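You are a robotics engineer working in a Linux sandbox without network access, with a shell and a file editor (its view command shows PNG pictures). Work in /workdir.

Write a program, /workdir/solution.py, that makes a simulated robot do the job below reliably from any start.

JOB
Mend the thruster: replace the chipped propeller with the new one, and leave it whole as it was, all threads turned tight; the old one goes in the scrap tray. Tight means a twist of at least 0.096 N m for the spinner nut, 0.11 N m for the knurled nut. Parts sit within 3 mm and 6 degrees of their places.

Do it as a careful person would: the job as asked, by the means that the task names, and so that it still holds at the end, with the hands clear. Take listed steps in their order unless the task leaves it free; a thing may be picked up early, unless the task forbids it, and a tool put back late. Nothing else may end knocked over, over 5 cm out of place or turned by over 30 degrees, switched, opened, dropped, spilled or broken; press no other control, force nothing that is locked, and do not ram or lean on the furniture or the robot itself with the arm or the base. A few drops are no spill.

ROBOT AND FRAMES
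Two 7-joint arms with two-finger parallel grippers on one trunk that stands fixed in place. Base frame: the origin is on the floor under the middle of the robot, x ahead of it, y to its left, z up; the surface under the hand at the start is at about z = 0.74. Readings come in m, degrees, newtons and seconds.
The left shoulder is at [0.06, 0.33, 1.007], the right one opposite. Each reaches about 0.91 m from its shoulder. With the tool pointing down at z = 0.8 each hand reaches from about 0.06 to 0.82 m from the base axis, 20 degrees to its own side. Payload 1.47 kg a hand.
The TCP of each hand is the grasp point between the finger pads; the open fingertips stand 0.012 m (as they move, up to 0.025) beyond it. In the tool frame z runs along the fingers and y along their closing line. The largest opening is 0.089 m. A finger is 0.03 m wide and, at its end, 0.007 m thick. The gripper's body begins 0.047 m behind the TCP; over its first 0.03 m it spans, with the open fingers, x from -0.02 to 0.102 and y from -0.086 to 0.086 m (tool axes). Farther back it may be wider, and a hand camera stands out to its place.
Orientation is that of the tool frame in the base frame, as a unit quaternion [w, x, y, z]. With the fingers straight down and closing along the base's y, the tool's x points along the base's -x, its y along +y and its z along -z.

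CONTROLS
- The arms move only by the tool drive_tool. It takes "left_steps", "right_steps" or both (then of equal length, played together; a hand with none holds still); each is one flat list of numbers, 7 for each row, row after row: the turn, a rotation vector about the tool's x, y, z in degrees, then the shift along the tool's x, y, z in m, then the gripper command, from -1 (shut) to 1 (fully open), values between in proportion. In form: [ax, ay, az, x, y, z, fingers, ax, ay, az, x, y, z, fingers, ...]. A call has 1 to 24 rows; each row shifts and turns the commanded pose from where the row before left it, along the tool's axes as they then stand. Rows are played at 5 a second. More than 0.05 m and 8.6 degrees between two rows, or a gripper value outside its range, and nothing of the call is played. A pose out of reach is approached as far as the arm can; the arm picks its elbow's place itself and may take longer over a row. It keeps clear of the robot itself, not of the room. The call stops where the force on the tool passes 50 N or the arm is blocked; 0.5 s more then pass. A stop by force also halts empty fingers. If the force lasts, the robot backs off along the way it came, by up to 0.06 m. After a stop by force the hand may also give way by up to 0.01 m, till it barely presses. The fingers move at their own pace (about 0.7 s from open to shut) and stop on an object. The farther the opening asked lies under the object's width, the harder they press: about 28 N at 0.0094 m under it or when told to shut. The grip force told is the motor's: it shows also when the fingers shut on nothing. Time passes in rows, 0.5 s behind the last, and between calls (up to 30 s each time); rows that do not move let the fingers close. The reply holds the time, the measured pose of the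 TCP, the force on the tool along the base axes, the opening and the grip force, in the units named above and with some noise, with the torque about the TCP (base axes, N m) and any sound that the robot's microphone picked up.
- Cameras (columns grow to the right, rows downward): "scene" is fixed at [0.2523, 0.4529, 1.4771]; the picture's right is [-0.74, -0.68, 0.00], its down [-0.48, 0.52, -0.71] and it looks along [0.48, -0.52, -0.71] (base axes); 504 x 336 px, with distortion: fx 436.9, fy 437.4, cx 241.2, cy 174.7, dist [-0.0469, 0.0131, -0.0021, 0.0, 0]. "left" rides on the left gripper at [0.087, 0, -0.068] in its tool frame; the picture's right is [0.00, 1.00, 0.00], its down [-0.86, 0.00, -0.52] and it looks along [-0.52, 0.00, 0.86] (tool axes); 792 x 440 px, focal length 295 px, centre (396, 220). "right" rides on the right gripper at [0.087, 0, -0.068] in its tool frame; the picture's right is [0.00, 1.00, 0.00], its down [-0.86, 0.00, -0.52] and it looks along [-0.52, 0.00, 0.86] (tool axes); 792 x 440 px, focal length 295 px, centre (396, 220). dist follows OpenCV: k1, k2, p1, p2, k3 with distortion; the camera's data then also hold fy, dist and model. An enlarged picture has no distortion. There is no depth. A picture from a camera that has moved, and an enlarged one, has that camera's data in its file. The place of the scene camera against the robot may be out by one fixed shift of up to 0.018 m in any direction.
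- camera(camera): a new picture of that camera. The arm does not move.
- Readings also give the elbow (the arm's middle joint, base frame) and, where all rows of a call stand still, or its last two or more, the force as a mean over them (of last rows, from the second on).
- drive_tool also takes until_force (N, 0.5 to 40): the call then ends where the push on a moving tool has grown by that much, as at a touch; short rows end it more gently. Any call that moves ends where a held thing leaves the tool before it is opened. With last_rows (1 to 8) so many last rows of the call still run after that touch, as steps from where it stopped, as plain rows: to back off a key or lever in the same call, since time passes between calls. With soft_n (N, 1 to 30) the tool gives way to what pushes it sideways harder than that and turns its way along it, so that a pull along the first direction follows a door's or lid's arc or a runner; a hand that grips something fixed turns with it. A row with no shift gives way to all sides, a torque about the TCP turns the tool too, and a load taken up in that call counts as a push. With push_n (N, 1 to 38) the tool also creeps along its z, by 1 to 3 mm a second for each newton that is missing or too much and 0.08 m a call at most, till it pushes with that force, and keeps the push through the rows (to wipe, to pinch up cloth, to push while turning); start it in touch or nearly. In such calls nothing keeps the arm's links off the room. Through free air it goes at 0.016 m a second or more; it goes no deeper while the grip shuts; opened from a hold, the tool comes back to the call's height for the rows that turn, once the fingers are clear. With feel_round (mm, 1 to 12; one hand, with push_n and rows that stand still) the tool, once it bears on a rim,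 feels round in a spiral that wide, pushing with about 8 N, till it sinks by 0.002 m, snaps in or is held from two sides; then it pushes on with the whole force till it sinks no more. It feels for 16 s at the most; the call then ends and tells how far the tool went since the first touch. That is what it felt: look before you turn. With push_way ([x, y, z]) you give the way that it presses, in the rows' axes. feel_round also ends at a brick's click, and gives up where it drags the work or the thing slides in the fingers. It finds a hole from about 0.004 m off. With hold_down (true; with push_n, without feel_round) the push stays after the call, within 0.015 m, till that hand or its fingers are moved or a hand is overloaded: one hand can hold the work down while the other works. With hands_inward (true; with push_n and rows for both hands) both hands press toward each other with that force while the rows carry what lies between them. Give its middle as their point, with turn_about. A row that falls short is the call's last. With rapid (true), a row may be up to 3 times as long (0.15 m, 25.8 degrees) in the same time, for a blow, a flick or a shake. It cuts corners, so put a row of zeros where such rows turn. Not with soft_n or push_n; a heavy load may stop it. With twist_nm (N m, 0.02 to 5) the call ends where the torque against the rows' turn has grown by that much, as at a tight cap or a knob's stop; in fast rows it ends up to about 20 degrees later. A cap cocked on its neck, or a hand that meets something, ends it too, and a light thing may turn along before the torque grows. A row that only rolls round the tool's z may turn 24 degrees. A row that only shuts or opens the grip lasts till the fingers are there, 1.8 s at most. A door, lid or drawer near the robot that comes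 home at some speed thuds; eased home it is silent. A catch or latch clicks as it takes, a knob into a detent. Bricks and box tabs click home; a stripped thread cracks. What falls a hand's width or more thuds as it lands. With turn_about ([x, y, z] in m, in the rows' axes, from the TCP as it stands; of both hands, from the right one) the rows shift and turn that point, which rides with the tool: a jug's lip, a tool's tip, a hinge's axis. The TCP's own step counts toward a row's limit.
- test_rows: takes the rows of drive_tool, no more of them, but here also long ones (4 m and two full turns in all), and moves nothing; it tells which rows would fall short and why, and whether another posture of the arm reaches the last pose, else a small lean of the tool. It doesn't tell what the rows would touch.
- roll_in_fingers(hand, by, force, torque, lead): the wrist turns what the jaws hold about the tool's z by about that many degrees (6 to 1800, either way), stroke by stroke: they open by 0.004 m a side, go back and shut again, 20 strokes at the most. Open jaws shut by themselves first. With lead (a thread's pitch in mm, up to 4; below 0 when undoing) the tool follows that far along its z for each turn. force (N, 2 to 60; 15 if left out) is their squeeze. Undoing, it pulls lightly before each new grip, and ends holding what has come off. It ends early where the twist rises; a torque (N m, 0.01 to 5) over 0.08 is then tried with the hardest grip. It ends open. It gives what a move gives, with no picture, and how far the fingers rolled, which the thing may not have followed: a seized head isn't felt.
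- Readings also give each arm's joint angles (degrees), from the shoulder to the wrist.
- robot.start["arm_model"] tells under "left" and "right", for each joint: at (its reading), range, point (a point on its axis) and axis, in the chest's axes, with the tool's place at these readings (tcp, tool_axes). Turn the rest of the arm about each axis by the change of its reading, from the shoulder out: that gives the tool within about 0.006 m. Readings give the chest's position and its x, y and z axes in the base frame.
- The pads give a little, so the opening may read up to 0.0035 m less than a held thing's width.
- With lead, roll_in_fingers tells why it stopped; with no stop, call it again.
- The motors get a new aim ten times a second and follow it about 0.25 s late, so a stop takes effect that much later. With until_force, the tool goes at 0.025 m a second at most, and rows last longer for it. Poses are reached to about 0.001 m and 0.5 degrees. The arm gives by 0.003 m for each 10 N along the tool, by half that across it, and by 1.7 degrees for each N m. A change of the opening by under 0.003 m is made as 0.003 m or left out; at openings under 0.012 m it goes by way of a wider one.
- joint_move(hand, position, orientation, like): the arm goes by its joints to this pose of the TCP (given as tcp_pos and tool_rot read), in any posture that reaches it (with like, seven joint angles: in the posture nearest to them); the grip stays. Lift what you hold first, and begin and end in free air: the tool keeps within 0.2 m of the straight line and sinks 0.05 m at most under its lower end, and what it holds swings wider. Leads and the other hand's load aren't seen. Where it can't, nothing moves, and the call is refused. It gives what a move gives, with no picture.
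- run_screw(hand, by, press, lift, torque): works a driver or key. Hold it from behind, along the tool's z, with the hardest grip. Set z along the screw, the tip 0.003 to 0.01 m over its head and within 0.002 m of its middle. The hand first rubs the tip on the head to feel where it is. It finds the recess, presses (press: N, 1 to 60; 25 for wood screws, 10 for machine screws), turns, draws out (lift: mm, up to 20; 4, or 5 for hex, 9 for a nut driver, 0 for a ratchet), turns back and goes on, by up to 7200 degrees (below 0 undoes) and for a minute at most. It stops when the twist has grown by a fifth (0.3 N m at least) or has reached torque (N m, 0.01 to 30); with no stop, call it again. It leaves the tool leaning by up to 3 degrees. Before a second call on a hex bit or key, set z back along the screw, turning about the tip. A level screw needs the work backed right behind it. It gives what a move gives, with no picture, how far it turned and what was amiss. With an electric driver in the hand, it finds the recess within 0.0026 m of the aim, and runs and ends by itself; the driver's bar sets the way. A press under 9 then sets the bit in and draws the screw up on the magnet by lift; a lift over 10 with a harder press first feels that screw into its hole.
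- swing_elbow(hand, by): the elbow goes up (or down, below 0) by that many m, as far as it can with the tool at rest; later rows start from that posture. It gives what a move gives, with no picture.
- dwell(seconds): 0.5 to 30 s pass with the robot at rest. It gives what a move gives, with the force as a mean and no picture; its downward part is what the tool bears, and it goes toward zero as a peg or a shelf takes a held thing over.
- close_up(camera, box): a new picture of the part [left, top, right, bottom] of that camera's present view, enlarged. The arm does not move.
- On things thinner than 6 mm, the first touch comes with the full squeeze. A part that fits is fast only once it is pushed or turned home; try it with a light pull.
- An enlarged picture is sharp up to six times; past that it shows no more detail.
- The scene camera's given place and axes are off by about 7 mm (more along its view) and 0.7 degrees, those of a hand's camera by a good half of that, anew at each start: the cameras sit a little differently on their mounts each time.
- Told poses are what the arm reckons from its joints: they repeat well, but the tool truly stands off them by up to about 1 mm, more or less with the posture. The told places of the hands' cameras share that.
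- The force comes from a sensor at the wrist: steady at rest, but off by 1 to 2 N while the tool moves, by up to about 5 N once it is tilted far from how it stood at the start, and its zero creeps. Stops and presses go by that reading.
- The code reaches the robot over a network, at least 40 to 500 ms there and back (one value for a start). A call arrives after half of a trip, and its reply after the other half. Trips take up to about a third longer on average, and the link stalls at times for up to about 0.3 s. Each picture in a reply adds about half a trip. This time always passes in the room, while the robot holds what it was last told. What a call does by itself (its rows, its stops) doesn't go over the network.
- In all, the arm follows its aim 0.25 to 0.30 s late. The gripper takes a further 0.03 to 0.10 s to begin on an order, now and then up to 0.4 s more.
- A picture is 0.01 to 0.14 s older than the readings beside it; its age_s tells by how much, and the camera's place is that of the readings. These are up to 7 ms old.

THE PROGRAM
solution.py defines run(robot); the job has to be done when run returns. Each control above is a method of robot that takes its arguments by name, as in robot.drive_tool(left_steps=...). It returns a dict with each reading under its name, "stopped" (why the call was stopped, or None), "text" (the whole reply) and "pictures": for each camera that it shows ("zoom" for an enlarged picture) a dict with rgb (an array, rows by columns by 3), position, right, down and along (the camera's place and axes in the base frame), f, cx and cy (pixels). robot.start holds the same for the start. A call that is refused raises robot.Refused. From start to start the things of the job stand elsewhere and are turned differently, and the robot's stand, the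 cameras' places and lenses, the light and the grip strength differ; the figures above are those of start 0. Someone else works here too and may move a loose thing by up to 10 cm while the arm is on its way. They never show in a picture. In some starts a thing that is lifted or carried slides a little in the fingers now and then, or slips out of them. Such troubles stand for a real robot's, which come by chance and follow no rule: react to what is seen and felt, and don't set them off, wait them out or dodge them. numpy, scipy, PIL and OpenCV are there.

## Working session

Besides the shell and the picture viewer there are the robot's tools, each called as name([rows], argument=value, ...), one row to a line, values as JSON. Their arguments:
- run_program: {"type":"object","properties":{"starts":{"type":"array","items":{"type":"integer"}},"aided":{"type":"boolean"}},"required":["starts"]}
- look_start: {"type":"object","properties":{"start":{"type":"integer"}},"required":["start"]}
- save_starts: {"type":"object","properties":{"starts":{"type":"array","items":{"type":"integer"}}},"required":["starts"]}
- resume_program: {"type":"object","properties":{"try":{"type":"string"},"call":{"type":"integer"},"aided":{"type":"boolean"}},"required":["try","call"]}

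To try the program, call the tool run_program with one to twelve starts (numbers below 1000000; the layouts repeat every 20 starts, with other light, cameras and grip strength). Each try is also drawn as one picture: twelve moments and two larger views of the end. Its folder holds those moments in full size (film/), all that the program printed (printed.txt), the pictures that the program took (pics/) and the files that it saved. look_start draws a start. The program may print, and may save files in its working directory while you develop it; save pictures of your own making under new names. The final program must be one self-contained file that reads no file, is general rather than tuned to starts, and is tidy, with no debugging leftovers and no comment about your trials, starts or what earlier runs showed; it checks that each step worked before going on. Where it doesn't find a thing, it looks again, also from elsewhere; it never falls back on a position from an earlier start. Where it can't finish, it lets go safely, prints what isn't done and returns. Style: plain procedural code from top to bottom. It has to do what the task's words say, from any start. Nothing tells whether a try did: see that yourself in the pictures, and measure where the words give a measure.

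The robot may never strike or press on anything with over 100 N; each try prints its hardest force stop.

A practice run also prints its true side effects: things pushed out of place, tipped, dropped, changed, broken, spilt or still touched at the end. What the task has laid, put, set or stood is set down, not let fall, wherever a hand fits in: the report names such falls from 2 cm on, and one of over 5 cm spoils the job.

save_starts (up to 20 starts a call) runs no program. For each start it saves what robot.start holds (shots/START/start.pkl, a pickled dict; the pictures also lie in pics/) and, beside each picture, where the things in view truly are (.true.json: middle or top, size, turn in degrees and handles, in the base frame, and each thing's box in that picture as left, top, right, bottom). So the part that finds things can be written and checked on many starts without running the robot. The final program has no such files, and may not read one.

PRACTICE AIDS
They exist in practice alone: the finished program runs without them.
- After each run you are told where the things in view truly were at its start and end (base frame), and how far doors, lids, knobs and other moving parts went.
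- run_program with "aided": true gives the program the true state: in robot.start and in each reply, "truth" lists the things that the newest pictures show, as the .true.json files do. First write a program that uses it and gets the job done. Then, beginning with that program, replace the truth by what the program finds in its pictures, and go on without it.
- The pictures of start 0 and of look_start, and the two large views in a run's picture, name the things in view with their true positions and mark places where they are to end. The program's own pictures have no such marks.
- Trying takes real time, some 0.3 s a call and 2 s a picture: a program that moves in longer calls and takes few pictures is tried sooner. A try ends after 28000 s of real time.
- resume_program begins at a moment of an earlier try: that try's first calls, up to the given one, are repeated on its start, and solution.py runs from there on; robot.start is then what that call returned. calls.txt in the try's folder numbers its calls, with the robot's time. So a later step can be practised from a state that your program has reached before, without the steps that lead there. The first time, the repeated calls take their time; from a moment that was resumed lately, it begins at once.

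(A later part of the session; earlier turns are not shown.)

run_program(starts=[100,101,102,103,104,105,106,107,108,109], aided=true)

```text
start 100: the program ran to its end; ended at 1712 s after 917 calls; force stops 0; side effects: none; picture: runs/018_start100/film.png
truly, at the start (base frame, m): new propeller middle [0.664, 0.131, 0.753], turned -85.0 degrees; propeller nozzle middle [0.535, 0.03, 0.808], turned -90.0 degrees; spinner nut middle [0.535, 0.03, 0.834], turned -90.0 degrees; knurled nut middle [0.535, 0.076, 0.836], turned -90.0 degrees; knurled nut middle [0.535, -0.016, 0.836], turned -90.0 degrees; chipped propeller middle [0.535, 0.03, 0.809], turned -90.0 degrees; scrap top [0.547, -0.093, 0.744], turned -176.0 degrees; scrap tray middle [0.547, -0.093, 0.755], turned -176.0 degrees; cell tester middle [0.491, -0.313, 0.772], turned -76.0 degrees; grease pot middle [0.423, -0.313, 0.763], turned -83.0 degrees; shaft oiler middle [0.355, -0.312, 0.781], turned -97.0 degrees; receiver battery middle [0.559, -0.313, 0.768], turned -104.0 degrees; spares case middle [0.627, -0.312, 0.763], turned -90.0 degrees; green plug middle [0.411, 0.381, 0.746], turned -179.0 degrees
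truly, at the end (base frame, m): new propeller middle [0.535, 0.03, 0.809], turned -89.0 degrees; propeller nozzle middle [0.48, 0.061, 0.765], turned -111.0 degrees; spinner nut middle [0.535, 0.03, 0.834], turned 23.0 degrees; knurled nut middle [0.436, -0.097, 0.749], turned 19.0 degrees; knurled nut middle [0.454, 0.169, 0.749], turned 74.0 degrees; chipped propeller middle [0.548, -0.093, 0.757], turned 169.0 degrees; scrap top [0.547, -0.093, 0.744], turned -176.0 degrees; shaft oiler middle [0.355, -0.312, 0.781], turned -97.0 degrees; yellow plug middle [0.351, 0.448, 0.747], turned -179.0 degrees; grease pot middle [0.423, -0.313, 0.763], turned -83.0 degrees; green plug middle [0.411, 0.381, 0.746], turned -179.0 degrees; cell tester middle [0.491, -0.313, 0.772], turned -76.0 degrees; pond caddy middle [0.445, -0.512, 0.755], turned -90.0 degrees; red plug middle [0.469, 0.538, 0.747], turned -1.0 degrees; blue plug middle [0.531, 0.391, 0.746], turned -179.0 degrees; receiver battery middle [0.559, -0.313, 0.768], turned -104.0 degrees
own drop nozzle 548.2
own drop spinner nut 703.7
own drop nozzle 1207.6
Stopped: the nozzle was not found. Not done: fit the nozzle, fit the knurled nut, fit the knurled nut, check on the chipped propeller

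start 101: the program ran to its end; ended at 933 s after 581 calls; force stops 0; side effects: none; picture: runs/018_start101/film.png
truly, at the start (base frame, m): new propeller middle [0.479, -0.014, 0.753], turned 108.0 degrees; propeller nozzle middle [0.535, -0.12, 0.808], turned -90.0 degrees; spinner nut middle [0.535, -0.12, 0.834], turned -90.0 degrees; knurled nut middle [0.535, -0.074, 0.836], turned -90.0 degrees; knurled nut middle [0.535, -0.166, 0.836], turned -90.0 degrees; chipped propeller middle [0.535, -0.12, 0.809], turned -90.0 degrees; scrap top [0.555, -0.29, 0.744], turned -90.0 degrees; shaft oiler middle [0.355, -0.462, 0.781], turned -97.0 degrees; grease pot middle [0.423, -0.463, 0.763], turned -83.0 degrees; cell tester middle [0.491, -0.463, 0.772], turned -76.0 degrees; receiver battery middle [0.559, -0.463, 0.768], turned -104.0 degrees; scrap tray middle [0.555, -0.29, 0.755], turned -90.0 degrees; green plug middle [0.411, 0.231, 0.746], turned -179.0 degrees; blue plug middle [0.531, 0.241, 0.746], turned -179.0 degrees; spares case middle [0.627, -0.462, 0.763], turned -90.0 degrees; leaflet middle [0.752, -0.079, 0.873], turned -82.0 degrees
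truly, at the end (base frame, m): new propeller middle [0.479, -0.014, 0.753], turned 108.0 degrees; propeller nozzle middle [0.535, -0.121, 0.808], turned -90.0 degrees; spinner nut middle [0.535, -0.12, 0.834], turned -90.0 degrees; knurled nut middle [0.469, 0.064, 0.749], turned 66.0 degrees; knurled nut middle [0.453, -0.253, 0.75], turned 159.0 degrees; chipped propeller middle [0.535, -0.12, 0.809], turned -90.0 degrees; scrap top [0.555, -0.29, 0.744], turned -90.0 degrees; shaft oiler middle [0.355, -0.462, 0.781], turned -97.0 degrees; grease pot middle [0.423, -0.463, 0.763], turned -83.0 degrees; yellow plug middle [0.351, 0.298, 0.747], turned -179.0 degrees; cell tester middle [0.491, -0.463, 0.772], turned -76.0 degrees; red plug middle [0.469, 0.388, 0.747], turned -1.0 degrees; green plug middle [0.411, 0.231, 0.746], turned -179.0 degrees; receiver battery middle [0.559, -0.463, 0.768], turned -104.0 degrees; scrap tray middle [0.555, -0.29, 0.755], turned -90.0 degrees; blue plug middle [0.531, 0.241, 0.746], turned -179.0 degrees
own drop knurled nut 318.1
own drop nozzle 486.2
Stopped: the nozzle was not found. Not done: take off the nozzle, take off the spinner nut, scrap the chipped propeller, fit the new propeller, fit the spinner nut, fit the nozzle, fit the knurled nut, fit the knurled nut, check on the chipped propeller

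start 102: the program ran to its end; ended at 1922 s after 990 calls; force stops 0; side effects: none; picture: runs/018_start102/film.png
truly, at the start (base frame, m): new propeller middle [0.392, 0.172, 0.753], turned 45.0 degrees; propeller nozzle middle [0.485, -0.07, 0.808], turned -90.0 degrees; spinner nut middle [0.485, -0.07, 0.834], turned -90.0 degrees; knurled nut middle [0.485, -0.024, 0.836], turned -90.0 degrees; knurled nut middle [0.485, -0.116, 0.836], turned -90.0 degrees; chipped propeller middle [0.485, -0.07, 0.809], turned -90.0 degrees; scrap top [0.482, -0.203, 0.744], turned 14.0 degrees; scrap tray middle [0.482, -0.203, 0.755], turned 14.0 degrees; cell tester middle [0.441, -0.412, 0.772], turned -76.0 degrees; grease pot middle [0.373, -0.412, 0.763], turned -83.0 degrees; shaft oiler middle [0.305, -0.412, 0.781], turned -97.0 degrees; receiver battery middle [0.509, -0.412, 0.768], turned -104.0 degrees; spares case middle [0.577, -0.412, 0.763], turned -90.0 degrees; green plug middle [0.361, 0.281, 0.746], turned -179.0 degrees; leaflet middle [0.704, -0.051, 0.873], turned -81.0 degrees; blue plug middle [0.481, 0.291, 0.746], turned -179.0 degrees
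truly, at the end (base frame, m): new propeller middle [0.485, -0.069, 0.809], turned -89.0 degrees; propeller nozzle middle [0.485, -0.071, 0.808], turned -90.0 degrees; spinner nut middle [0.485, -0.07, 0.834], turned -21.0 degrees; knurled nut middle [0.485, -0.024, 0.836], turned 29.0 degrees; knurled nut middle [0.485, -0.116, 0.836], turned 2.0 degrees; chipped propeller middle [0.482, -0.202, 0.757], turned -124.0 degrees; scrap top [0.482, -0.203, 0.744], turned 14.0 degrees; shaft oiler middle [0.305, -0.412, 0.781], turned -97.0 degrees; grease pot middle [0.373, -0.412, 0.763], turned -83.0 degrees; cell tester middle [0.441, -0.412, 0.772], turned -76.0 degrees; yellow plug middle [0.301, 0.348, 0.747], turned -179.0 degrees; red plug middle [0.419, 0.438, 0.747], turned -1.0 degrees; green plug middle [0.361, 0.281, 0.746], turned -179.0 degrees; receiver battery middle [0.509, -0.412, 0.768], turned -104.0 degrees; blue plug middle [0.481, 0.291, 0.746], turned -179.0 degrees; pond caddy middle [0.395, -0.612, 0.755], turned -90.0 degrees
own drop nozzle 527.8
own drop new propeller 894.3
own drop nozzle 1355.3
The thruster is mended.

start 103: the program ran to its end; ended at 1568 s after 938 calls; force stops 0; side effects: none; picture: runs/018_start103/film.png
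truly, at the start (base frame, m): new propeller middle [0.582, 0.063, 0.753], turned -25.0 degrees; propeller nozzle middle [0.485, -0.02, 0.808], turned -90.0 degrees; spinner nut middle [0.485, -0.02, 0.834], turned -90.0 degrees; knurled nut middle [0.485, 0.026, 0.836], turned -90.0 degrees; knurled nut middle [0.485, -0.066, 0.836], turned -90.0 degrees; chipped propeller middle [0.485, -0.02, 0.809], turned -90.0 degrees; scrap top [0.476, -0.142, 0.744], turned -6.0 degrees; scrap tray middle [0.476, -0.142, 0.755], turned -6.0 degrees; cell tester middle [0.441, -0.362, 0.772], turned -76.0 degrees; receiver battery middle [0.509, -0.362, 0.768], turned -104.0 degrees; grease pot middle [0.373, -0.362, 0.763], turned -83.0 degrees; shaft oiler middle [0.305, -0.362, 0.781], turned -97.0 degrees; spares case middle [0.577, -0.362, 0.763], turned -90.0 degrees; green plug middle [0.361, 0.331, 0.746], turned -179.0 degrees; leaflet middle [0.746, -0.057, 0.873], turned -88.0 degrees; blue plug middle [0.481, 0.341, 0.746], turned -179.0 degrees
truly, at the end (base frame, m): new propeller middle [0.582, 0.063, 0.753], turned -25.0 degrees; propeller nozzle middle [0.485, -0.02, 0.808], turned -90.0 degrees; spinner nut middle [0.485, -0.02, 0.834], turned -90.0 degrees; knurled nut middle [0.123, 0.132, 0.055], turned -64.0 degrees; knurled nut middle [0.42, 0.118, 0.749], turned 58.0 degrees; chipped propeller middle [0.485, -0.02, 0.809], turned -90.0 degrees; scrap top [0.476, -0.142, 0.744], turned -6.0 degrees; shaft oiler middle [0.305, -0.362, 0.781], turned -97.0 degrees; grease pot middle [0.373, -0.362, 0.763], turned -83.0 degrees; cell tester middle [0.441, -0.362, 0.772], turned -76.0 degrees; yellow plug middle [0.301, 0.398, 0.747], turned -179.0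 degrees; green plug middle [0.361, 0.331, 0.746], turned -179.0 degrees; red plug middle [0.419, 0.488, 0.747], turned -1.0 degrees; receiver battery middle [0.509, -0.362, 0.768], turned -104.0 degrees; blue plug middle [0.481, 0.341, 0.746], turned -179.0 degrees; pond caddy middle [0.395, -0.562, 0.755], turned -90.0 degrees
own drop knurled nut 431.9
Stopped: the knurled nut was not found. Not done: take off the knurled nut, take off the nozzle, take off the spinner nut, scrap the chipped propeller, fit the new propeller, fit the spinner nut, fit the nozzle, fit the knurled nut, fit the knurled nut, check on the chipped propeller

start 104: the program ran to its end; ended at 751 s after 485 calls; force stops 0; side effects: none; picture: runs/018_start104/film.png
truly, at the start (base frame, m): new propeller middle [0.412, 0.028, 0.753], turned 11.0 degrees; propeller nozzle middle [0.485, 0.08, 0.808], turned -90.0 degrees; spinner nut middle [0.485, 0.08, 0.834], turned -90.0 degrees; knurled nut middle [0.485, 0.126, 0.836], turned -90.0 degrees; knurled nut middle [0.485, 0.034, 0.836], turned -90.0 degrees; chipped propeller middle [0.485, 0.08, 0.809], turned -90.0 degrees; scrap top [0.505, -0.09, 0.744], turned -90.0 degrees; cell tester middle [0.441, -0.262, 0.772], turned -76.0 degrees; grease pot middle [0.373, -0.262, 0.763], turned -83.0 degrees; shaft oiler middle [0.305, -0.262, 0.781], turned -97.0 degrees; scrap tray middle [0.505, -0.09, 0.755], turned -90.0 degrees; receiver battery middle [0.509, -0.262, 0.768], turned -104.0 degrees; spares case middle [0.577, -0.262, 0.763], turned -90.0 degrees; green plug middle [0.361, 0.431, 0.746], turned -179.0 degrees
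truly, at the end (base frame, m): new propeller middle [0.412, 0.028, 0.753], turned 11.0 degrees; propeller nozzle middle [0.484, 0.08, 0.826], turned -94.0 degrees; spinner nut middle [0.485, 0.08, 0.834], turned -90.0 degrees; knurled nut middle [0.387, -0.046, 0.749], turned 18.0 degrees; knurled nut middle [0.42, 0.219, 0.749], turned 65.0 degrees; chipped propeller middle [0.485, 0.08, 0.809], turned -89.0 degrees; scrap top [0.505, -0.09, 0.744], turned -90.0 degrees; green plug middle [0.361, 0.431, 0.746], turned -179.0 degrees; shaft oiler middle [0.305, -0.262, 0.781], turned -97.0 degrees; pond caddy middle [0.395, -0.462, 0.755], turned -90.0 degrees; yellow plug middle [0.301, 0.498, 0.747], turned -179.0 degrees; grease pot middle [0.373, -0.262, 0.763], turned -83.0 degrees; cell tester middle [0.441, -0.262, 0.772], turned -76.0 degrees; blue plug middle [0.481, 0.441, 0.746], turned -179.0 degrees; receiver battery middle [0.509, -0.262, 0.768], turned -104.0 degrees; red plug middle [0.419, 0.588, 0.747], turned -1.0 degrees
own drop nozzle 385.1
Stopped: the nozzle was not found. Not done: take off the nozzle, take off the spinner nut, scrap the chipped propeller, fit the new propeller, fit the spinner nut, fit the nozzle, fit the knurled nut, fit the knurled nut, check on the chipped propeller

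start 105: the program ran to its end; ended at 1721 s after 904 calls; force stops 0; side effects: none; picture: runs/018_start105/film.png
truly, at the start (base frame, m): new propeller middle [0.376, 0.115, 0.753], turned -87.0 degrees; propeller nozzle middle [0.535, 0.03, 0.808], turned -90.0 degrees; spinner nut middle [0.535, 0.03, 0.834], turned -90.0 degrees; knurled nut middle [0.535, 0.076, 0.836], turned -90.0 degrees; knurled nut middle [0.535, -0.016, 0.836], turned -90.0 degrees; chipped propeller middle [0.535, 0.03, 0.809], turned -90.0 degrees; scrap top [0.501, -0.11, 0.744], turned -154.0 degrees; shaft oiler middle [0.355, -0.312, 0.781], turned -97.0 degrees; scrap tray middle [0.501, -0.11, 0.755], turned -154.0 degrees; grease pot middle [0.423, -0.313, 0.763], turned -83.0 degrees; cell tester middle [0.491, -0.313, 0.772], turned -76.0 degrees; receiver battery middle [0.559, -0.313, 0.768], turned -104.0 degrees; green plug middle [0.411, 0.381, 0.746], turned -179.0 degrees
truly, at the end (base frame, m): new propeller middle [0.376, 0.115, 0.753], turned -87.0 degrees; propeller nozzle middle [0.535, 0.03, 0.808], turned -90.0 degrees; spinner nut middle [0.535, 0.03, 0.834], turned -90.0 degrees; knurled nut middle [0.535, 0.076, 0.836], turned -90.0 degrees; knurled nut middle [0.515, 0.037, 0.836], turned 60.0 degrees; chipped propeller middle [0.535, 0.03, 0.809], turned -90.0 degrees; scrap top [0.501, -0.11, 0.744], turned -154.0 degrees; shaft oiler middle [0.355, -0.312, 0.781], turned -97.0 degrees; yellow plug middle [0.351, 0.448, 0.747], turned -179.0 degrees; grease pot middle [0.423, -0.313, 0.763], turned -83.0 degrees; green plug middle [0.411, 0.381, 0.746], turned -179.0 degrees; cell tester middle [0.491, -0.313, 0.772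], turned -76.0 degrees; pond caddy middle [0.445, -0.512, 0.755], turned -90.0 degrees; red plug middle [0.469, 0.538, 0.747], turned -1.0 degrees; blue plug middle [0.531, 0.391, 0.746], turned -179.0 degrees; receiver battery middle [0.559, -0.313, 0.768], turned -104.0 degrees
own drop knurled nut 403.4
Stopped: the knurled nut was not found. Not done: take off the knurled nut, take off the knurled nut, take off the nozzle, take off the spinner nut, scrap the chipped propeller, fit the new propeller, fit the spinner nut, fit the nozzle, fit the knurled nut, fit the knurled nut, check on the chipped propeller

start 106: the program ran to its end; ended at 1627 s after 981 calls; force stops 0; side effects: none; picture: runs/018_start106/film.png
truly, at the start (base frame, m): new propeller middle [0.381, 0.131, 0.753], turned -29.0 degrees; propeller nozzle middle [0.485, 0.08, 0.808], turned -90.0 degrees; spinner nut middle [0.485, 0.08, 0.834], turned -90.0 degrees; knurled nut middle [0.485, 0.126, 0.836], turned -90.0 degrees; knurled nut middle [0.485, 0.034, 0.836], turned -90.0 degrees; chipped propeller middle [0.485, 0.08, 0.809], turned -90.0 degrees; scrap top [0.505, -0.09, 0.744], turned -90.0 degrees; green plug middle [0.361, 0.431, 0.746], turned -179.0 degrees; shaft oiler middle [0.305, -0.262, 0.781], turned -97.0 degrees; cell tester middle [0.441, -0.262, 0.772], turned -76.0 degrees; grease pot middle [0.373, -0.262, 0.763], turned -83.0 degrees; leaflet middle [0.689, 0.095, 0.873], turned -85.0 degrees; blue plug middle [0.481, 0.441, 0.746], turned -179.0 degrees; scrap tray middle [0.505, -0.09, 0.755], turned -90.0 degrees; receiver battery middle [0.509, -0.262, 0.768], turned -104.0 degrees; yellow plug middle [0.301, 0.498, 0.747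], turned -179.0 degrees
truly, at the end (base frame, m): new propeller middle [0.485, 0.08, 0.809], turned 1.0 degrees; propeller nozzle middle [0.486, 0.08, 0.808], turned -90.0 degrees; spinner nut middle [0.485, 0.08, 0.834], turned -143.0 degrees; knurled nut middle [0.485, 0.126, 0.836], turned 10.0 degrees; knurled nut middle [0.485, 0.034, 0.836], turned 126.0 degrees; chipped propeller middle [0.506, -0.088, 0.757], turned -122.0 degrees; scrap top [0.505, -0.09, 0.744], turned -90.0 degrees; green plug middle [0.361, 0.431, 0.746], turned -179.0 degrees; shaft oiler middle [0.305, -0.262, 0.781], turned -97.0 degrees; pond caddy middle [0.395, -0.462, 0.755], turned -90.0 degrees; yellow plug middle [0.301, 0.498, 0.747], turned -179.0 degrees; grease pot middle [0.373, -0.262, 0.763], turned -83.0 degrees; cell tester middle [0.441, -0.262, 0.772], turned -76.0 degrees; blue plug middle [0.481, 0.441, 0.746], turned -179.0 degrees; receiver battery middle [0.509, -0.262, 0.768], turned -104.0 degrees; red plug middle [0.419, 0.588, 0.747], turned -1.0 degrees
own drop spinner nut 517.6
own drop spinner nut 873.8
The thruster is mended.

start 107: the program ran to its end; ended at 1669 s after 957 calls; force stops 0; side effects: none; picture: runs/018_start107/film.png
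truly, at the start (base frame, m): new propeller middle [0.653, 0.246, 0.753], turned -1.0 degrees; propeller nozzle middle [0.535, 0.03, 0.808], turned -90.0 degrees; spinner nut middle [0.535, 0.03, 0.834], turned -90.0 degrees; knurled nut middle [0.535, 0.076, 0.836], turned -90.0 degrees; knurled nut middle [0.535, -0.016, 0.836], turned -90.0 degrees; chipped propeller middle [0.535, 0.03, 0.809], turned -90.0 degrees; scrap top [0.513, -0.102, 0.744], turned 154.0 degrees; scrap tray middle [0.513, -0.102, 0.755], turned 154.0 degrees; cell tester middle [0.491, -0.313, 0.772], turned -76.0 degrees; grease pot middle [0.423, -0.313, 0.763], turned -83.0 degrees; shaft oiler middle [0.355, -0.312, 0.781], turned -97.0 degrees; receiver battery middle [0.559, -0.313, 0.768], turned -104.0 degrees; green plug middle [0.411, 0.381, 0.746], turned -179.0 degrees; spares case middle [0.627, -0.312, 0.763], turned -90.0 degrees; blue plug middle [0.531, 0.391, 0.746], turned -179.0 degrees; yellow plug middle [0.351, 0.448, 0.747], turned -179.0 degrees
truly, at the end (base frame, m): new propeller middle [0.653, 0.246, 0.753], turned -1.0 degrees; propeller nozzle middle [0.535, 0.03, 0.808], turned -90.0 degrees; spinner nut middle [0.535, 0.03, 0.834], turned -90.0 degrees; knurled nut middle [0.535, 0.076, 0.836], turned -90.0 degrees; knurled nut middle [0.515, 0.026, 0.836], turned 46.0 degrees; chipped propeller middle [0.535, 0.03, 0.809], turned -90.0 degrees; scrap top [0.513, -0.102, 0.744], turned 154.0 degrees; shaft oiler middle [0.355, -0.312, 0.781], turned -97.0 degrees; yellow plug middle [0.351, 0.448, 0.747], turned -179.0 degrees; grease pot middle [0.423, -0.313, 0.763], turned -83.0 degrees; green plug middle [0.411, 0.381, 0.746], turned -179.0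 degrees; pond caddy middle [0.445, -0.512, 0.755], turned -90.0 degrees; red plug middle [0.469, 0.538, 0.747], turned -1.0 degrees; blue plug middle [0.531, 0.391, 0.746], turned -179.0 degrees; spares case middle [0.627, -0.312, 0.763], turned -90.0 degrees
own drop knurled nut 485.0
Stopped: the knurled nut was not found. Not done: take off the knurled nut, take off the knurled nut, take off the nozzle, take off the spinner nut, scrap the chipped propeller, fit the new propeller, fit the spinner nut, fit the nozzle, fit the knurled nut, fit the knurled nut, check on the chipped propeller

start 108: the program ran to its end; ended at 1429 s after 856 calls; force stops 0; side effects: rg green lead b was pushed out of place; picture: runs/018_start108/film.png
truly, at the start (base frame, m): new propeller middle [0.451, 0.102, 0.753], turned -149.0 degrees; propeller nozzle middle [0.535, 0.03, 0.808], turned -90.0 degrees; spinner nut middle [0.535, 0.03, 0.834], turned -90.0 degrees; knurled nut middle [0.535, 0.076, 0.836], turned -90.0 degrees; knurled nut middle [0.535, -0.016, 0.836], turned -90.0 degrees; chipped propeller middle [0.535, 0.03, 0.809], turned -90.0 degrees; scrap top [0.555, -0.14, 0.744], turned -90.0 degrees; green plug middle [0.411, 0.381, 0.746], turned -179.0 degrees; blue plug middle [0.531, 0.391, 0.746], turned -179.0 degrees; shaft oiler middle [0.355, -0.312, 0.781], turned -97.0 degrees; yellow plug middle [0.351, 0.448, 0.747], turned -179.0 degrees; grease pot middle [0.423, -0.312, 0.763], turned -83.0 degrees; cell tester middle [0.491, -0.312, 0.772], turned -76.0 degrees; scrap tray middle [0.555, -0.14, 0.755], turned -90.0 degrees; receiver battery middle [0.559, -0.312, 0.768], turned -104.0 degrees; leaflet middle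 [0.788, 0.072, 0.873], turned -85.0 degrees
truly, at the end (base frame, m): new propeller middle [0.535, 0.03, 0.809], turned 91.0 degrees; propeller nozzle middle [0.408, 0.366, 0.758], turned -129.0 degrees; spinner nut middle [0.535, 0.03, 0.834], turned 58.0 degrees; knurled nut middle [0.469, 0.18, 0.749], turned 62.0 degrees; knurled nut middle [0.474, -0.179, 0.749], turned 86.0 degrees; chipped propeller middle [0.554, -0.138, 0.757], turned 98.0 degrees; scrap top [0.555, -0.14, 0.744], turned -90.0 degrees; shaft oiler middle [0.355, -0.312, 0.781], turned -97.0 degrees; yellow plug middle [0.351, 0.448, 0.747], turned -179.0 degrees; grease pot middle [0.423, -0.312, 0.763], turned -83.0 degrees; pond caddy middle [0.445, -0.512, 0.755], turned -90.0 degrees; green plug middle [0.519, 0.383, 0.747], turned 1.0 degrees; red plug middle [0.469, 0.538, 0.747], turned -1.0 degrees; receiver battery middle [0.559, -0.312, 0.768], turned -104.0 degrees; blue plug middle [0.565, 0.394, 0.747], turned 4.0 degrees; spares case middle [0.627, -0.312, 0.763], turned -90.0 degrees
own drop nozzle 400.4
own drop chipped propeller 553.8
own drop chipped propeller 633.0
own drop nozzle 1384.8
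Stopped: the nozzle could not be set down. Not done: fit the nozzle, fit the knurled nut, fit the knurled nut, check on the chipped propeller

start 109: the program ran to its end; ended at 1519 s after 951 calls; force stops 0; side effects: nd prop old was dropped, not set down; picture: runs/018_start109/film.png
truly, at the start (base frame, m): new propeller middle [0.547, 0.128, 0.753], turned -123.0 degrees; propeller nozzle middle [0.485, -0.02, 0.808], turned -90.0 degrees; spinner nut middle [0.485, -0.02, 0.834], turned -90.0 degrees; knurled nut middle [0.485, 0.026, 0.836], turned -90.0 degrees; knurled nut middle [0.485, -0.066, 0.836], turned -90.0 degrees; chipped propeller middle [0.485, -0.02, 0.809], turned -90.0 degrees; scrap top [0.529, -0.146, 0.744], turned -153.0 degrees; scrap tray middle [0.529, -0.146, 0.755], turned -153.0 degrees; cell tester middle [0.441, -0.362, 0.772], turned -76.0 degrees; receiver battery middle [0.509, -0.362, 0.768], turned -104.0 degrees; grease pot middle [0.373, -0.362, 0.763], turned -83.0 degrees; shaft oiler middle [0.305, -0.362, 0.781], turned -97.0 degrees; spares case middle [0.577, -0.362, 0.763], turned -90.0 degrees; leaflet middle [0.745, 0.03, 0.873], turned -94.0 degrees; green plug middle [0.361, 0.331, 0.746], turned -179.0 degrees; blue plug middle [0.481, 0.341, 0.746], turned -179.0 degrees
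truly, at the end (base frame, m): new propeller middle [0.547, 0.128, 0.753], turned -123.0 degrees; propeller nozzle middle [0.344, 0.124, 0.758], turned -122.0 degrees; spinner nut middle [0.387, 0.007, 0.752], turned 75.0 degrees; knurled nut middle [0.404, -0.156, 0.749], turned 13.0 degrees; knurled nut middle [0.273, -0.156, 0.749], turned -18.0 degrees; chipped propeller middle [0.357, -0.132, 0.753], turned 159.0 degrees; scrap top [0.529, -0.146, 0.744], turned -153.0 degrees; shaft oiler middle [0.305, -0.362, 0.781], turned -97.0 degrees; grease pot middle [0.373, -0.362, 0.763], turned -83.0 degrees; cell tester middle [0.441, -0.362, 0.772], turned -76.0 degrees; yellow plug middle [0.301, 0.398, 0.747], turned -179.0 degrees; green plug middle [0.361, 0.331, 0.746], turned -179.0 degrees; red plug middle [0.419, 0.488, 0.747], turned -1.0 degrees; receiver battery middle [0.509, -0.362, 0.768], turned -104.0 degrees; blue plug middle [0.481, 0.341, 0.746], turned -179.0 degrees; pond caddy middle [0.395, -0.562, 0.755], turned -90.0 degrees
own drop knurled nut 322.3
own drop spinner nut 1189.8
own drop chipped propeller 1240.7
Stopped: the chipped propeller was not found. Not done: scrap the chipped propeller, fit the new propeller, fit the spinner nut, fit the nozzle, fit the knurled nut, fit the knurled nut, check on the chipped propeller
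```

```bash
cd /workdir; cat dev/tr.py dev/lib.py; ls dev; for s in 100 101 103 104 105 107 108 109; do echo "== $s"; grep -B3 -A1 '@@ dropped' runs/018_start$s/log.txt | grep -E '#|@@' | sed 's/  */ /g; s/ F \[.*//' | tail -5; done
```

```text
import sys,re
# tr.py run k [max]: short trace after the k-th own drop (or 'tA-B' for a time window)
L=open(sys.argv[1]+'/log.txt').read().split('\n'); sel=sys.argv[2]; mx=int(sys.argv[3]) if len(sys.argv)>3 else 30
k=0; on=False; out=[]; t=0; fails=0; last=None; n=0
num=lambda s:' '.join('%.0f'%float(x) for x in re.findall(r'-?\d+\.?\d*',s))
for l in L:
    m=re.search(r'#(\d+) +(\d+\.\d) ',l)
    if m: n,t=int(m[1]),float(m[2])
    if sel[0]=='t': a,b=map(float,sel[1:].split('-')); on=a<=t<=b
    elif l.startswith('@@ dropped'):
        k+=1; on=k==int(sel)
    if not on: continue
    s=None
    if l.startswith('@@'): s=l
    elif re.match(r'< *examine',l):
        if last is None: last=l
    elif re.match(r'< *inspect',l):
        m=re.search(r'share (\S+) (?:at (\[.*?\]) tilt (\S+))?',last or ''); e=re.search(r'err (\[.*?\]) true tilt (\S+)',last or '')
        ok='True' in l.split('TRUE')[0]
        if m and (ok or (e and max(abs(float(x)) for x in num(e[1]).split())<15)):
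            s='%s%s %s t%.0f'%('SEEN ' if ok else 'unseen ',m[1],num(m[2]),float(m[3]))+(' err %s t%s'%(num(e[1]),e[2]) if e else '')
        else: fails+=1
        last=None
    elif re.match(r'< *roomiest',l):
        m=re.search(r'(\[.*?\]) wrist (\S+) lean (\S+) w (\S+) cost (\S+) crowd (\S+) rough (\w)',l); out.append('   g %s wr%s l%s w%s c%s%s'%(num(m[1]),m[2],m[3],m[4],m[6],' R' if m[7]=='T' else '')); continue
    elif re.match(r'< *(grasp|set_down|put_on|screw_down|is_seated)',l) or re.match(r'< *lift.*(False|RAISED)',l):
        s=re.sub(r' cpu.*','',l[1:].strip()).replace('-> ','')+' #%d'%n
        if out and out[-1].startswith('   g'): out[-1]+=' '+s; continue
    if s:
        if fails: s='(%d x no) '%fails+s; fails=0
        out.append(s)
    if sel[0]!='t' and l.startswith(('@@ rec','@@ FAIL')): break
print('\n'.join(out[:mx]))
import sys,glob; sys.path.insert(0,'/workdir/dev')
from views import *
for f in sorted(glob.glob('/workdir/src/*.py')): exec(compile(open(f).read(),f,'exec'))
S.table=0.74
np.set_printoptions(suppress=True,precision=2,linewidth=200)
def overlay(shape,pose,v,sc=1,half=None):
    im=cv2.resize(np.clip(v.rgb*1.0,0,255).astype(np.uint8),None,fx=sc,fy=sc,interpolation=cv2.INTER_CUBIC)
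    P,N=outline(shape,pose,v)
    for p in project(v,P): cv2.circle(im,tuple(int(round(x)) for x in ((p+0.5)*sc-0.5)*16),16,(0,255,255),-1,cv2.LINE_AA,4)
    if half:
        c=project(v,pose[0])*sc; r=half*pixels_per_metre(v,pose[0])*sc
        M=np.array([[1,0,r-c[0]],[0,1,r-c[1]]])*(200/r)
        im=cv2.warpAffine(im,M,(400,400),flags=cv2.INTER_LINEAR)
    return im
def tr(v,word,near=None):
    T=[t for t in v.truth if word in t['name'] and 'centre' in t]
    if near is not None: T.sort(key=lambda t:np.linalg.norm(np.array(t['centre'])-near))
    return T[0] if T else None
base.py
cal0.py
calls.sh
ed.py
forces.py
lib.py
logs.py
mont.py
rep.sh
seg.sh
slips.py
sum.sh
t_dims.py
t_hand.py
t_tray.py
tail_common.py
tail_data.py
tail_drop.py
tail_none.py
tail_slip.py
tail_x.py
tr.py
triples.py
views.py
== 100
@@ dropped spinner nut [0.4412, -0.011, 0.8325]
 #384 705.1 drive l n1 [441.2 -10.3 831.3] y138.2 l0.1 r-0.0
 #630 1207.6 drive l n7 [509.1 38.3 900.9] y91.1 l0.2 r0.2
@@ dropped nozzle [0.5091, 0.0383, 0.9009]
 #631 1209.2 drive l n1 [509.1 38.3 900.9] y91.1 l0.3 r0.0
== 101
@@ dropped knurled nut [0.4652, -0.2239, 0.8471]
 #201 319.1 drive r n1 [ 465.4 -223.7 846.7] y-175.0 l0.1 r-0.1
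 #298 486.2 drive r n2 [ 479.9 -119.7 899.4] y-87.4 l0.2 r0.3
@@ dropped nozzle [0.4799, -0.1197, 0.8994]
 #299 487.4 drive r n1 [ 479.8 -119.7 899.1] y-87.4 l0.1 r0.2
== 103
 #252 431.9 drive l n4 [405.5 -29.8 874.2] y136.0 l-0.1 r-0.2
@@ dropped knurled nut [0.4055, -0.0298, 0.8742]
 #253 433.2 drive l n1 [405.3 -30. 873.6] y136.0 l-0.1 r-0.2
== 104
 #247 383.6 drive l n9 [483.1 81.1 870.3] y89.8 l-0.0 r0.0
 #248 385.1 drive l n2 [483.9 80.7 898.8] y89.8 l0.0 r0.2
@@ dropped nozzle [0.4839, 0.0807, 0.8988]
 #249 386.6 drive l n1 [483.9 80.8 898.7] y89.8 l0.0 r0.2
== 105
 #220 403.4 drive r n4 [491.1 85. 888.9] y-138.7 l-0.1 r0.1
@@ dropped knurled nut [0.4911, 0.085, 0.8889]
 #221 405.0 drive r n1 [491. 85. 889.1] y-138.4 l-0.1 r0.1
== 107
 #287 485.0 drive r n3 [502.1 59.3 888.5] y-140.6 l-0.2 r0.2
@@ dropped knurled nut [0.5021, 0.0593, 0.8885]
 #288 486.4 drive r n1 [502. 59.5 888.6] y-140.6 l-0.1 r0.1
== 108
@@ dropped chipped propeller [0.6088, -0.0702, 0.8263]
 #394 634.0 drive r n1 [609. -70.3 826.2] y-110.2 l-0.1 r0.2
 #828 1384.8 drive l n4 [370.5 75. 809.2] y-172.3 l0.4 r0.1
@@ dropped nozzle [0.3705, 0.075, 0.8092]
 #829 1386.5 drive l n1 [370.8 74.9 809.4] y-172.3 l0.4 r0.1
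== 109
@@ dropped spinner nut [0.3709, 0.012, 0.8125]
 #708 1191.1 drive r n1 [370.9 12. 812.5] y-131.8 l0.1 r0.3
 #738 1240.7 drive r n2 [501.1 -71.9 897.2] y-119.0 l0.0 r0.0
@@ dropped chipped propeller [0.5011, -0.0719, 0.8972]
 #739 1241.7 drive r n1 [501.3 -72.2 897.4] y-119.0 l-0.1 r-0.1
```

View /workdir/runs/018_start100/film.png

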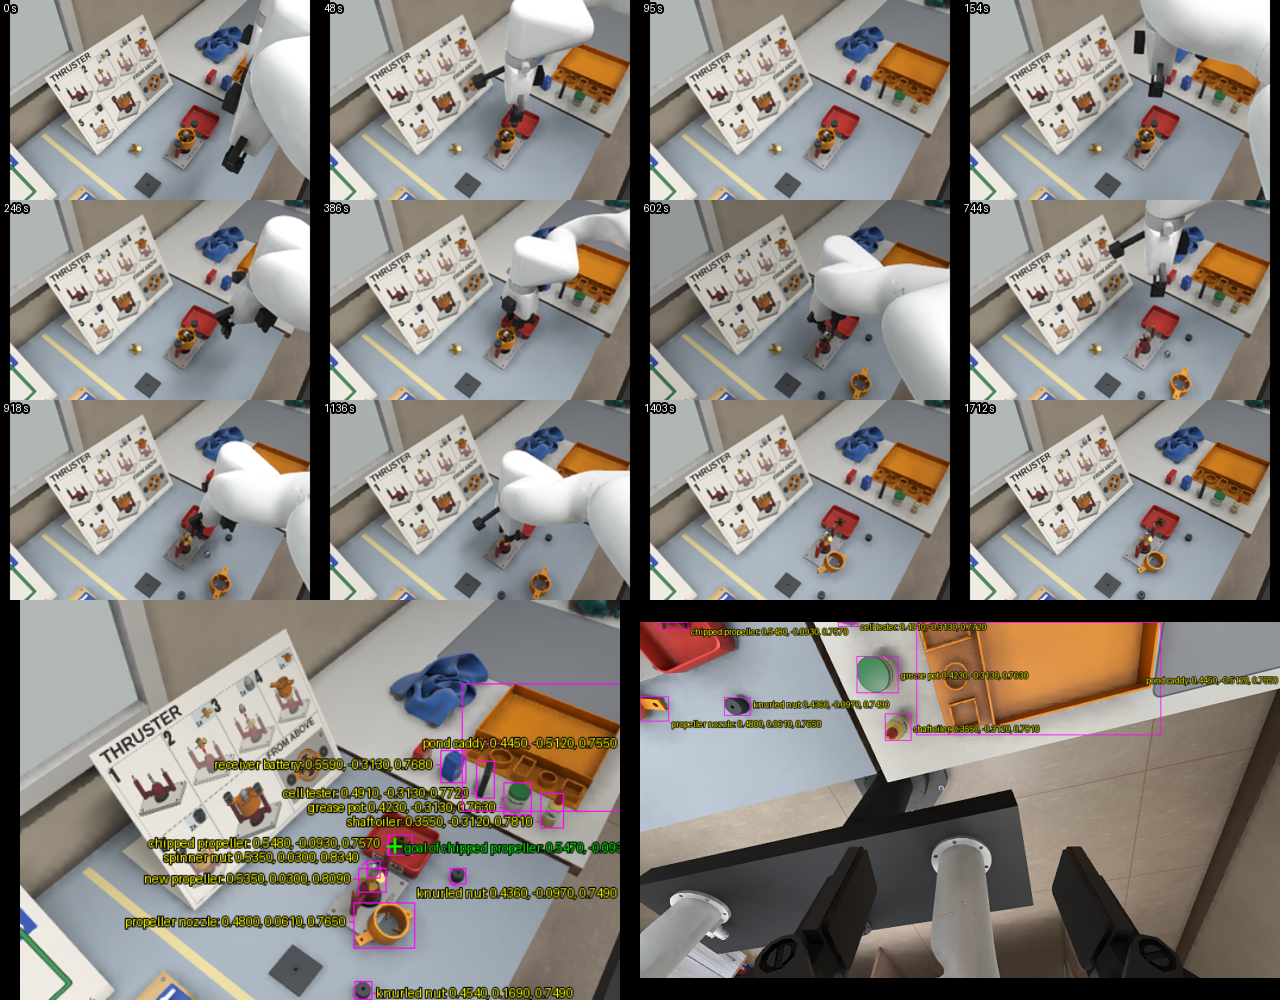

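```bash
cd /workdir && cat dev/views.py; for s in 100 101 104 105 109; do echo "== $s"; tac runs/018_start$s/log.txt | awk '{print} /@@ dropped/{exit}' | tac | grep -E 'examine|inspect\(|likely_places ->|pic' | grep -v '^>.*examine' | sed 's/  */ /g; s/ cpu.*//' | awk '/pic/{p=p" "$2; next}{if(p!="")print "pics"p; p=""; print}' | head -14 | cut -c1-170; done
```

```text
import pickle, cv2, numpy as np, sys
from types import SimpleNamespace
def load(run):
    out=[]
    with open(run+'/views.pkl','rb') as f:
        while True:
            try: d=pickle.load(f)
            except EOFError: break
            d['rgb']=cv2.imdecode(d['rgb'],cv2.IMREAD_COLOR).astype(np.float32)
            out.append(SimpleNamespace(**d))
    return out
def sheet(ims,cols,out,sc=1.0,labels=None):
    ims=[cv2.resize(np.clip(i,0,255).astype(np.uint8),None,fx=sc,fy=sc,interpolation=cv2.INTER_AREA if sc<1 else cv2.INTER_CUBIC) for i in ims]
    h=max(i.shape[0] for i in ims); w=max(i.shape[1] for i in ims)
    rows=-(-len(ims)//cols); S=np.zeros((rows*h,cols*w,3),np.uint8)
    for k,i in enumerate(ims):
        i=np.ascontiguousarray(i)
        if labels: cv2.putText(i,str(labels[k]),(3,14),0,0.45,(0,255,0),1)
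        S[k//cols*h:k//cols*h+i.shape[0],k%cols*w:k%cols*w+i.shape[1]]=i
    cv2.imwrite(out,S[...,::-1])
def each(run, keep=lambda v: True):
    with open(run+'/views.pkl','rb') as f:
        while True:
            try: v=SimpleNamespace(**pickle.load(f))
            except EOFError: break
            if keep(v):
                v.rgb=cv2.imdecode(v.rgb,cv2.IMREAD_COLOR).astype(np.float32); yield v
== 100
> inspect(nozzle, left, [509.1 38. ]) t=1209
pics 86 87 88
< examine -> share 0.11 at [519.4 31.2 779.8] tilt 90.9 yaw -119.0 | err [ 39.4 -29.8 14.8] true tilt 165 yaw -111.0 col 0.19
pics 89 90 91
< likely_places -> [[477.1 62. 758.9],[495.1 108. 769.2],[433.1 92. 779.2]]
> inspect(nozzle, left, [477.1 62. ]) t=1237
pics 92 93 94
< examine -> share 0.38 at [480.7 61. 766.5] tilt 18.2 yaw 163.1 | err [0.7 0. 1.5] true tilt 165 yaw -111.0 col 0.54
> inspect(nozzle, left, [495.1 108. ]) t=1258
pics 95 96 97
< examine -> share 0.12 at [507.1 98.9 771.7] tilt 90.5 yaw 133.7 | err [27.1 37.9 6.7] true tilt 165 yaw -111.0 col 0.27
> inspect(nozzle, left, [433.1 92. ]) t=1275
pics 98 99 100
< examine -> share 0.06 at [443.1 103.7 769. ] tilt 89.1 yaw 45.6 | err [-36.9 42.7 4. ] true tilt 165 yaw -111.0 col 0.13
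== 101
> inspect(nozzle, right, [ 479.9 -120.1]) t=487
pics 42 43 44
< examine -> share 0.00
pics 45 46 47
< likely_places -> [[545.9 -82.1 779.3],[ 531.9 -126.1 769. ],[ 555.9 -130.1 769. ]]
> inspect(nozzle, right, [545.9 -82.1]) t=510
pics 48 49 50
< examine -> share 0.00
> inspect(nozzle, right, [ 531.9 -126.1]) t=533
pics 51 52 53
< examine -> share 0.20 at [ 514.2 -132.7 779.3] tilt 152.2 yaw -103.5 | err [-20.8 -11.7 -28.7] true tilt 0 yaw -90.0 col 0.28
> inspect(nozzle, right, [ 555.9 -130.1]) t=546
pics 54 55 56
< examine -> share 0.25 at [ 551.2 -135.2 779.1] tilt 151.3 yaw -0.3 | err [ 16.2 -14.2 -28.9] true tilt 0 yaw -90.0 col 0.30
== 104
> inspect(nozzle, left, [484. 80.4], [50. 53. 56.]) t=387
pics 31 32 33
< examine -> share 0.41 at [482.6 81. 825.8] tilt 163.1 yaw -14.8 | err [-1.4 1. -0.2] true tilt 17 yaw -94.0 col 0.54
> inspect(nozzle, left, [483.8 80.2]) t=396
pics 34 35 36
< examine -> share 0.24 at [472. 88.4 778.9] tilt 151.9 yaw -149.9 | err [-12. 8.4 -47.1] true tilt 17 yaw -94.0 col 0.45
pics 37 38 39
< likely_places -> [[467.8 154.2 779.5],[457.8 100.2 759.2]]
> inspect(nozzle, left, [467.8 154.2]) t=422
pics 40 41 42
< examine -> share 0.00
> inspect(nozzle, left, [457.8 100.2]) t=451
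pics 43 44 45
< examine -> share 0.17 at [446. 85.9 769.5] tilt 176.2 yaw 84.4 | err [-38. 5.9 -56.5] true tilt 17 yaw -94.0 col 0.22
== 105
> inspect(knurled nut, left, [490.9 84.9]) t=405
pics 38 39 40
< examine -> share 0.27 at [504.2 97.2 764.1] tilt 158.7 yaw -104.1 | err [-30.8 21.2 -71.9] true tilt 0 yaw -90.0 col 0.74
pics 41 42 43
< likely_places -> [[532.9 176.9 750. ],[550.9 76.9 751.4],[586.9 54.9 751.4],[524.9 28.9 750. ]]
> inspect(knurled nut, left, [532.9 176.9]) t=444
pics 44 45 46
< examine -> share 0.43 at [544.1 178.2 760.1] tilt 95.6 yaw -90.0 | err [ 9.1 102.2 -75.9] true tilt 0 yaw -90.0 col 1.00
> inspect(knurled nut, left, [550.9 76.9]) t=463
pics 47 48 49
< examine -> share 0.32 at [536.8 65.6 757. ] tilt 97.1 yaw 165.9 | err [ 1.8 -10.4 -79. ] true tilt 0 yaw -90.0 col 0.37
> inspect(knurled nut, left, [586.9 54.9]) t=484
pics 50 51 52
< examine -> share 0.26 at [572.7 43. 761.9] tilt 86.6 yaw -174.6 | err [ 37.7 -33. -74.1] true tilt 0 yaw -90.0 col 0.26
== 109
pics 136 137 138
> inspect(chipped propeller, right, [501.3 -72.2]) t=1253
pics 139 140 141
< examine -> share 0.00
pics 142 143 144
< likely_places -> []
pics 145 146 147
< likely_places -> []
pics 148 149 150
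< likely_places -> []
pics 151 152 153
< likely_places -> []
pics 154 155 156
< likely_places -> []
```

```bash
cd /workdir && tac runs/018_start109/log.txt | awk '{print} /@@ dropped/{exit}' | tac | grep -E 'examine|inspect\(|likely_places|pic' | grep -v '^>.*examine' | sed 's/  */ /g; s/ cpu.*//' | awk '/pic/{p=p" "$2; next}{if(p!="")print "pics"p; p=""; print}' | cut -c1-150 | head -40; python3 dev/tr.py runs/018_start108 4 40; python3 dev/tr.py runs/018_start102 1; python3 dev/tr.py runs/018_start102 3
```

```text
pics 136 137 138
> inspect(chipped propeller, right, [501.3 -72.2]) t=1253
pics 139 140 141
< examine -> share 0.00
pics 142 143 144
> likely_places(chipped propeller, [ns,ns,ns], [501.3 -72.2]) t=1276
< likely_places -> []
pics 145 146 147
> likely_places(chipped propeller, [ns,ns,ns], [485.1 -20.9]) t=1286
< likely_places -> []
pics 148 149 150
> likely_places(chipped propeller, [ns,ns,ns], [ 485.1 -170.9]) t=1299
< likely_places -> []
pics 151 152 153
> likely_places(chipped propeller, [ns,ns,ns], [635.1 -20.9]) t=1313
< likely_places -> []
pics 154 155 156
> likely_places(chipped propeller, [ns,ns,ns], [ 635.1 -170.9]) t=1326
< likely_places -> []
pics 157 158 159
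> likely_places(chipped propeller, [ns,ns,ns], [335.1 -20.9]) t=1344
< likely_places -> []
pics 160 161 162
> likely_places(chipped propeller, [ns,ns,ns], [ 335.1 -170.9]) t=1358
< likely_places -> []
pics 163 164 165
> likely_places(chipped propeller, [ns,ns,ns], [485.1 129.1]) t=1381
< likely_places -> []
pics 166 167 168
> likely_places(chipped propeller, [ns,ns,ns], [635.1 129.1]) t=1394
< likely_places -> []
pics 169 170 171
> likely_places(chipped propeller, [ns,ns,ns], [ 485.1 -320.9]) t=1415
< likely_places -> []
pics 172 173 174
> likely_places(chipped propeller, [ns,ns,ns], [335.1 129.1]) t=1436
< likely_places -> []
pics 175 176 177
> likely_places(chipped propeller, [ns,ns,ns], [ 635.1 -320.9]) t=1455
< likely_places -> []
@@ dropped nozzle [0.3705, 0.075, 0.8092]
set_down False height 64.1 #833
   g 434 -171 765 wr90 l0 w37.2 c0.00 set_down False height 64.7 #836
   g 373 -22 765 wr-15 l0 w37.2 c0.00 set_down False height 65.1 #841
   g 360 68 765 wr-90 l0 w37.2 c0.00 set_down False height 64.7 #846
   g 360 -121 765 wr-90 l0 w37.2 c0.00 set_down False height 64.6 #849
   g 337 364 765 wr-90 l0 w37.2 c0.00 set_down False height 64.9 #852
@@ dropped nozzle [0.3741, -0.0893, 0.8496]
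set_down RAISED Slipped() #285
(1 x no) SEEN 0.81 346 -136 759 t0 err 0 -0 1 t0
   g 384 -274 768 wr0 l0 w19.2 c0.00 set_down True #375
   g 485 -70 837 wr30 l0 w14.8 c0.00 grasp True #392
   g 482 -201 784 wr15 l0 w14.1 c0.01 set_down True #403
SEEN 0.67 482 -202 758 t0 err 0 0 1 t0
SEEN 0.68 393 172 754 t0 err 1 -0 0 t0
   g 393 172 780 wr0 l0 w14.8 c0.00 grasp True #442 lift RAISED Slipped() #443
SEEN 0.70 399 181 754 t0 err 0 -0 1 t0
   g 399 181 781 wr60 l0 w14.8 c0.00 grasp True #459
@@ dropped nozzle [0.4334, -0.094, 0.9]
put_on RAISED Slipped() #689
(1 x no) SEEN 0.82 364 -100 759 t0 err -0 -0 1 t0
   g 364 -100 781 wr31 l0 w58.0 c0.00 grasp True #724 put_on True height 50.2 #733
SEEN 0.72 485 -71 809 t0 err 0 0 1 t0
is_seated True #742
SEEN 0.80 419 69 751 t1 err -0 0 2 t0
   g 419 69 770 wr0 l0 w22.0 c0.00 grasp True #760 put_on True height 91.0 #783 screw_down True turned [2218, 0, 0, 2171, 0, 0] #851
SEEN 0.77 485 -116 838 t0 err -0 0 2 t0
is_seated True #859
SEEN 0.79 372 -3 751 t1 err 1 -0 2 t0
   g 372 -3 770 wr0 l0 w22.0 c0.00 grasp True #877 put_on True height 91.2 #900 screw_down True turned [2218, 2190, 0, 2171, 0, 0] #957
SEEN 0.78 485 -24 838 t0 err -0 0 2 t0
is_seated True #965
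SEEN 0.68 482 -202 759 t0 err 0 0 2 t0
```

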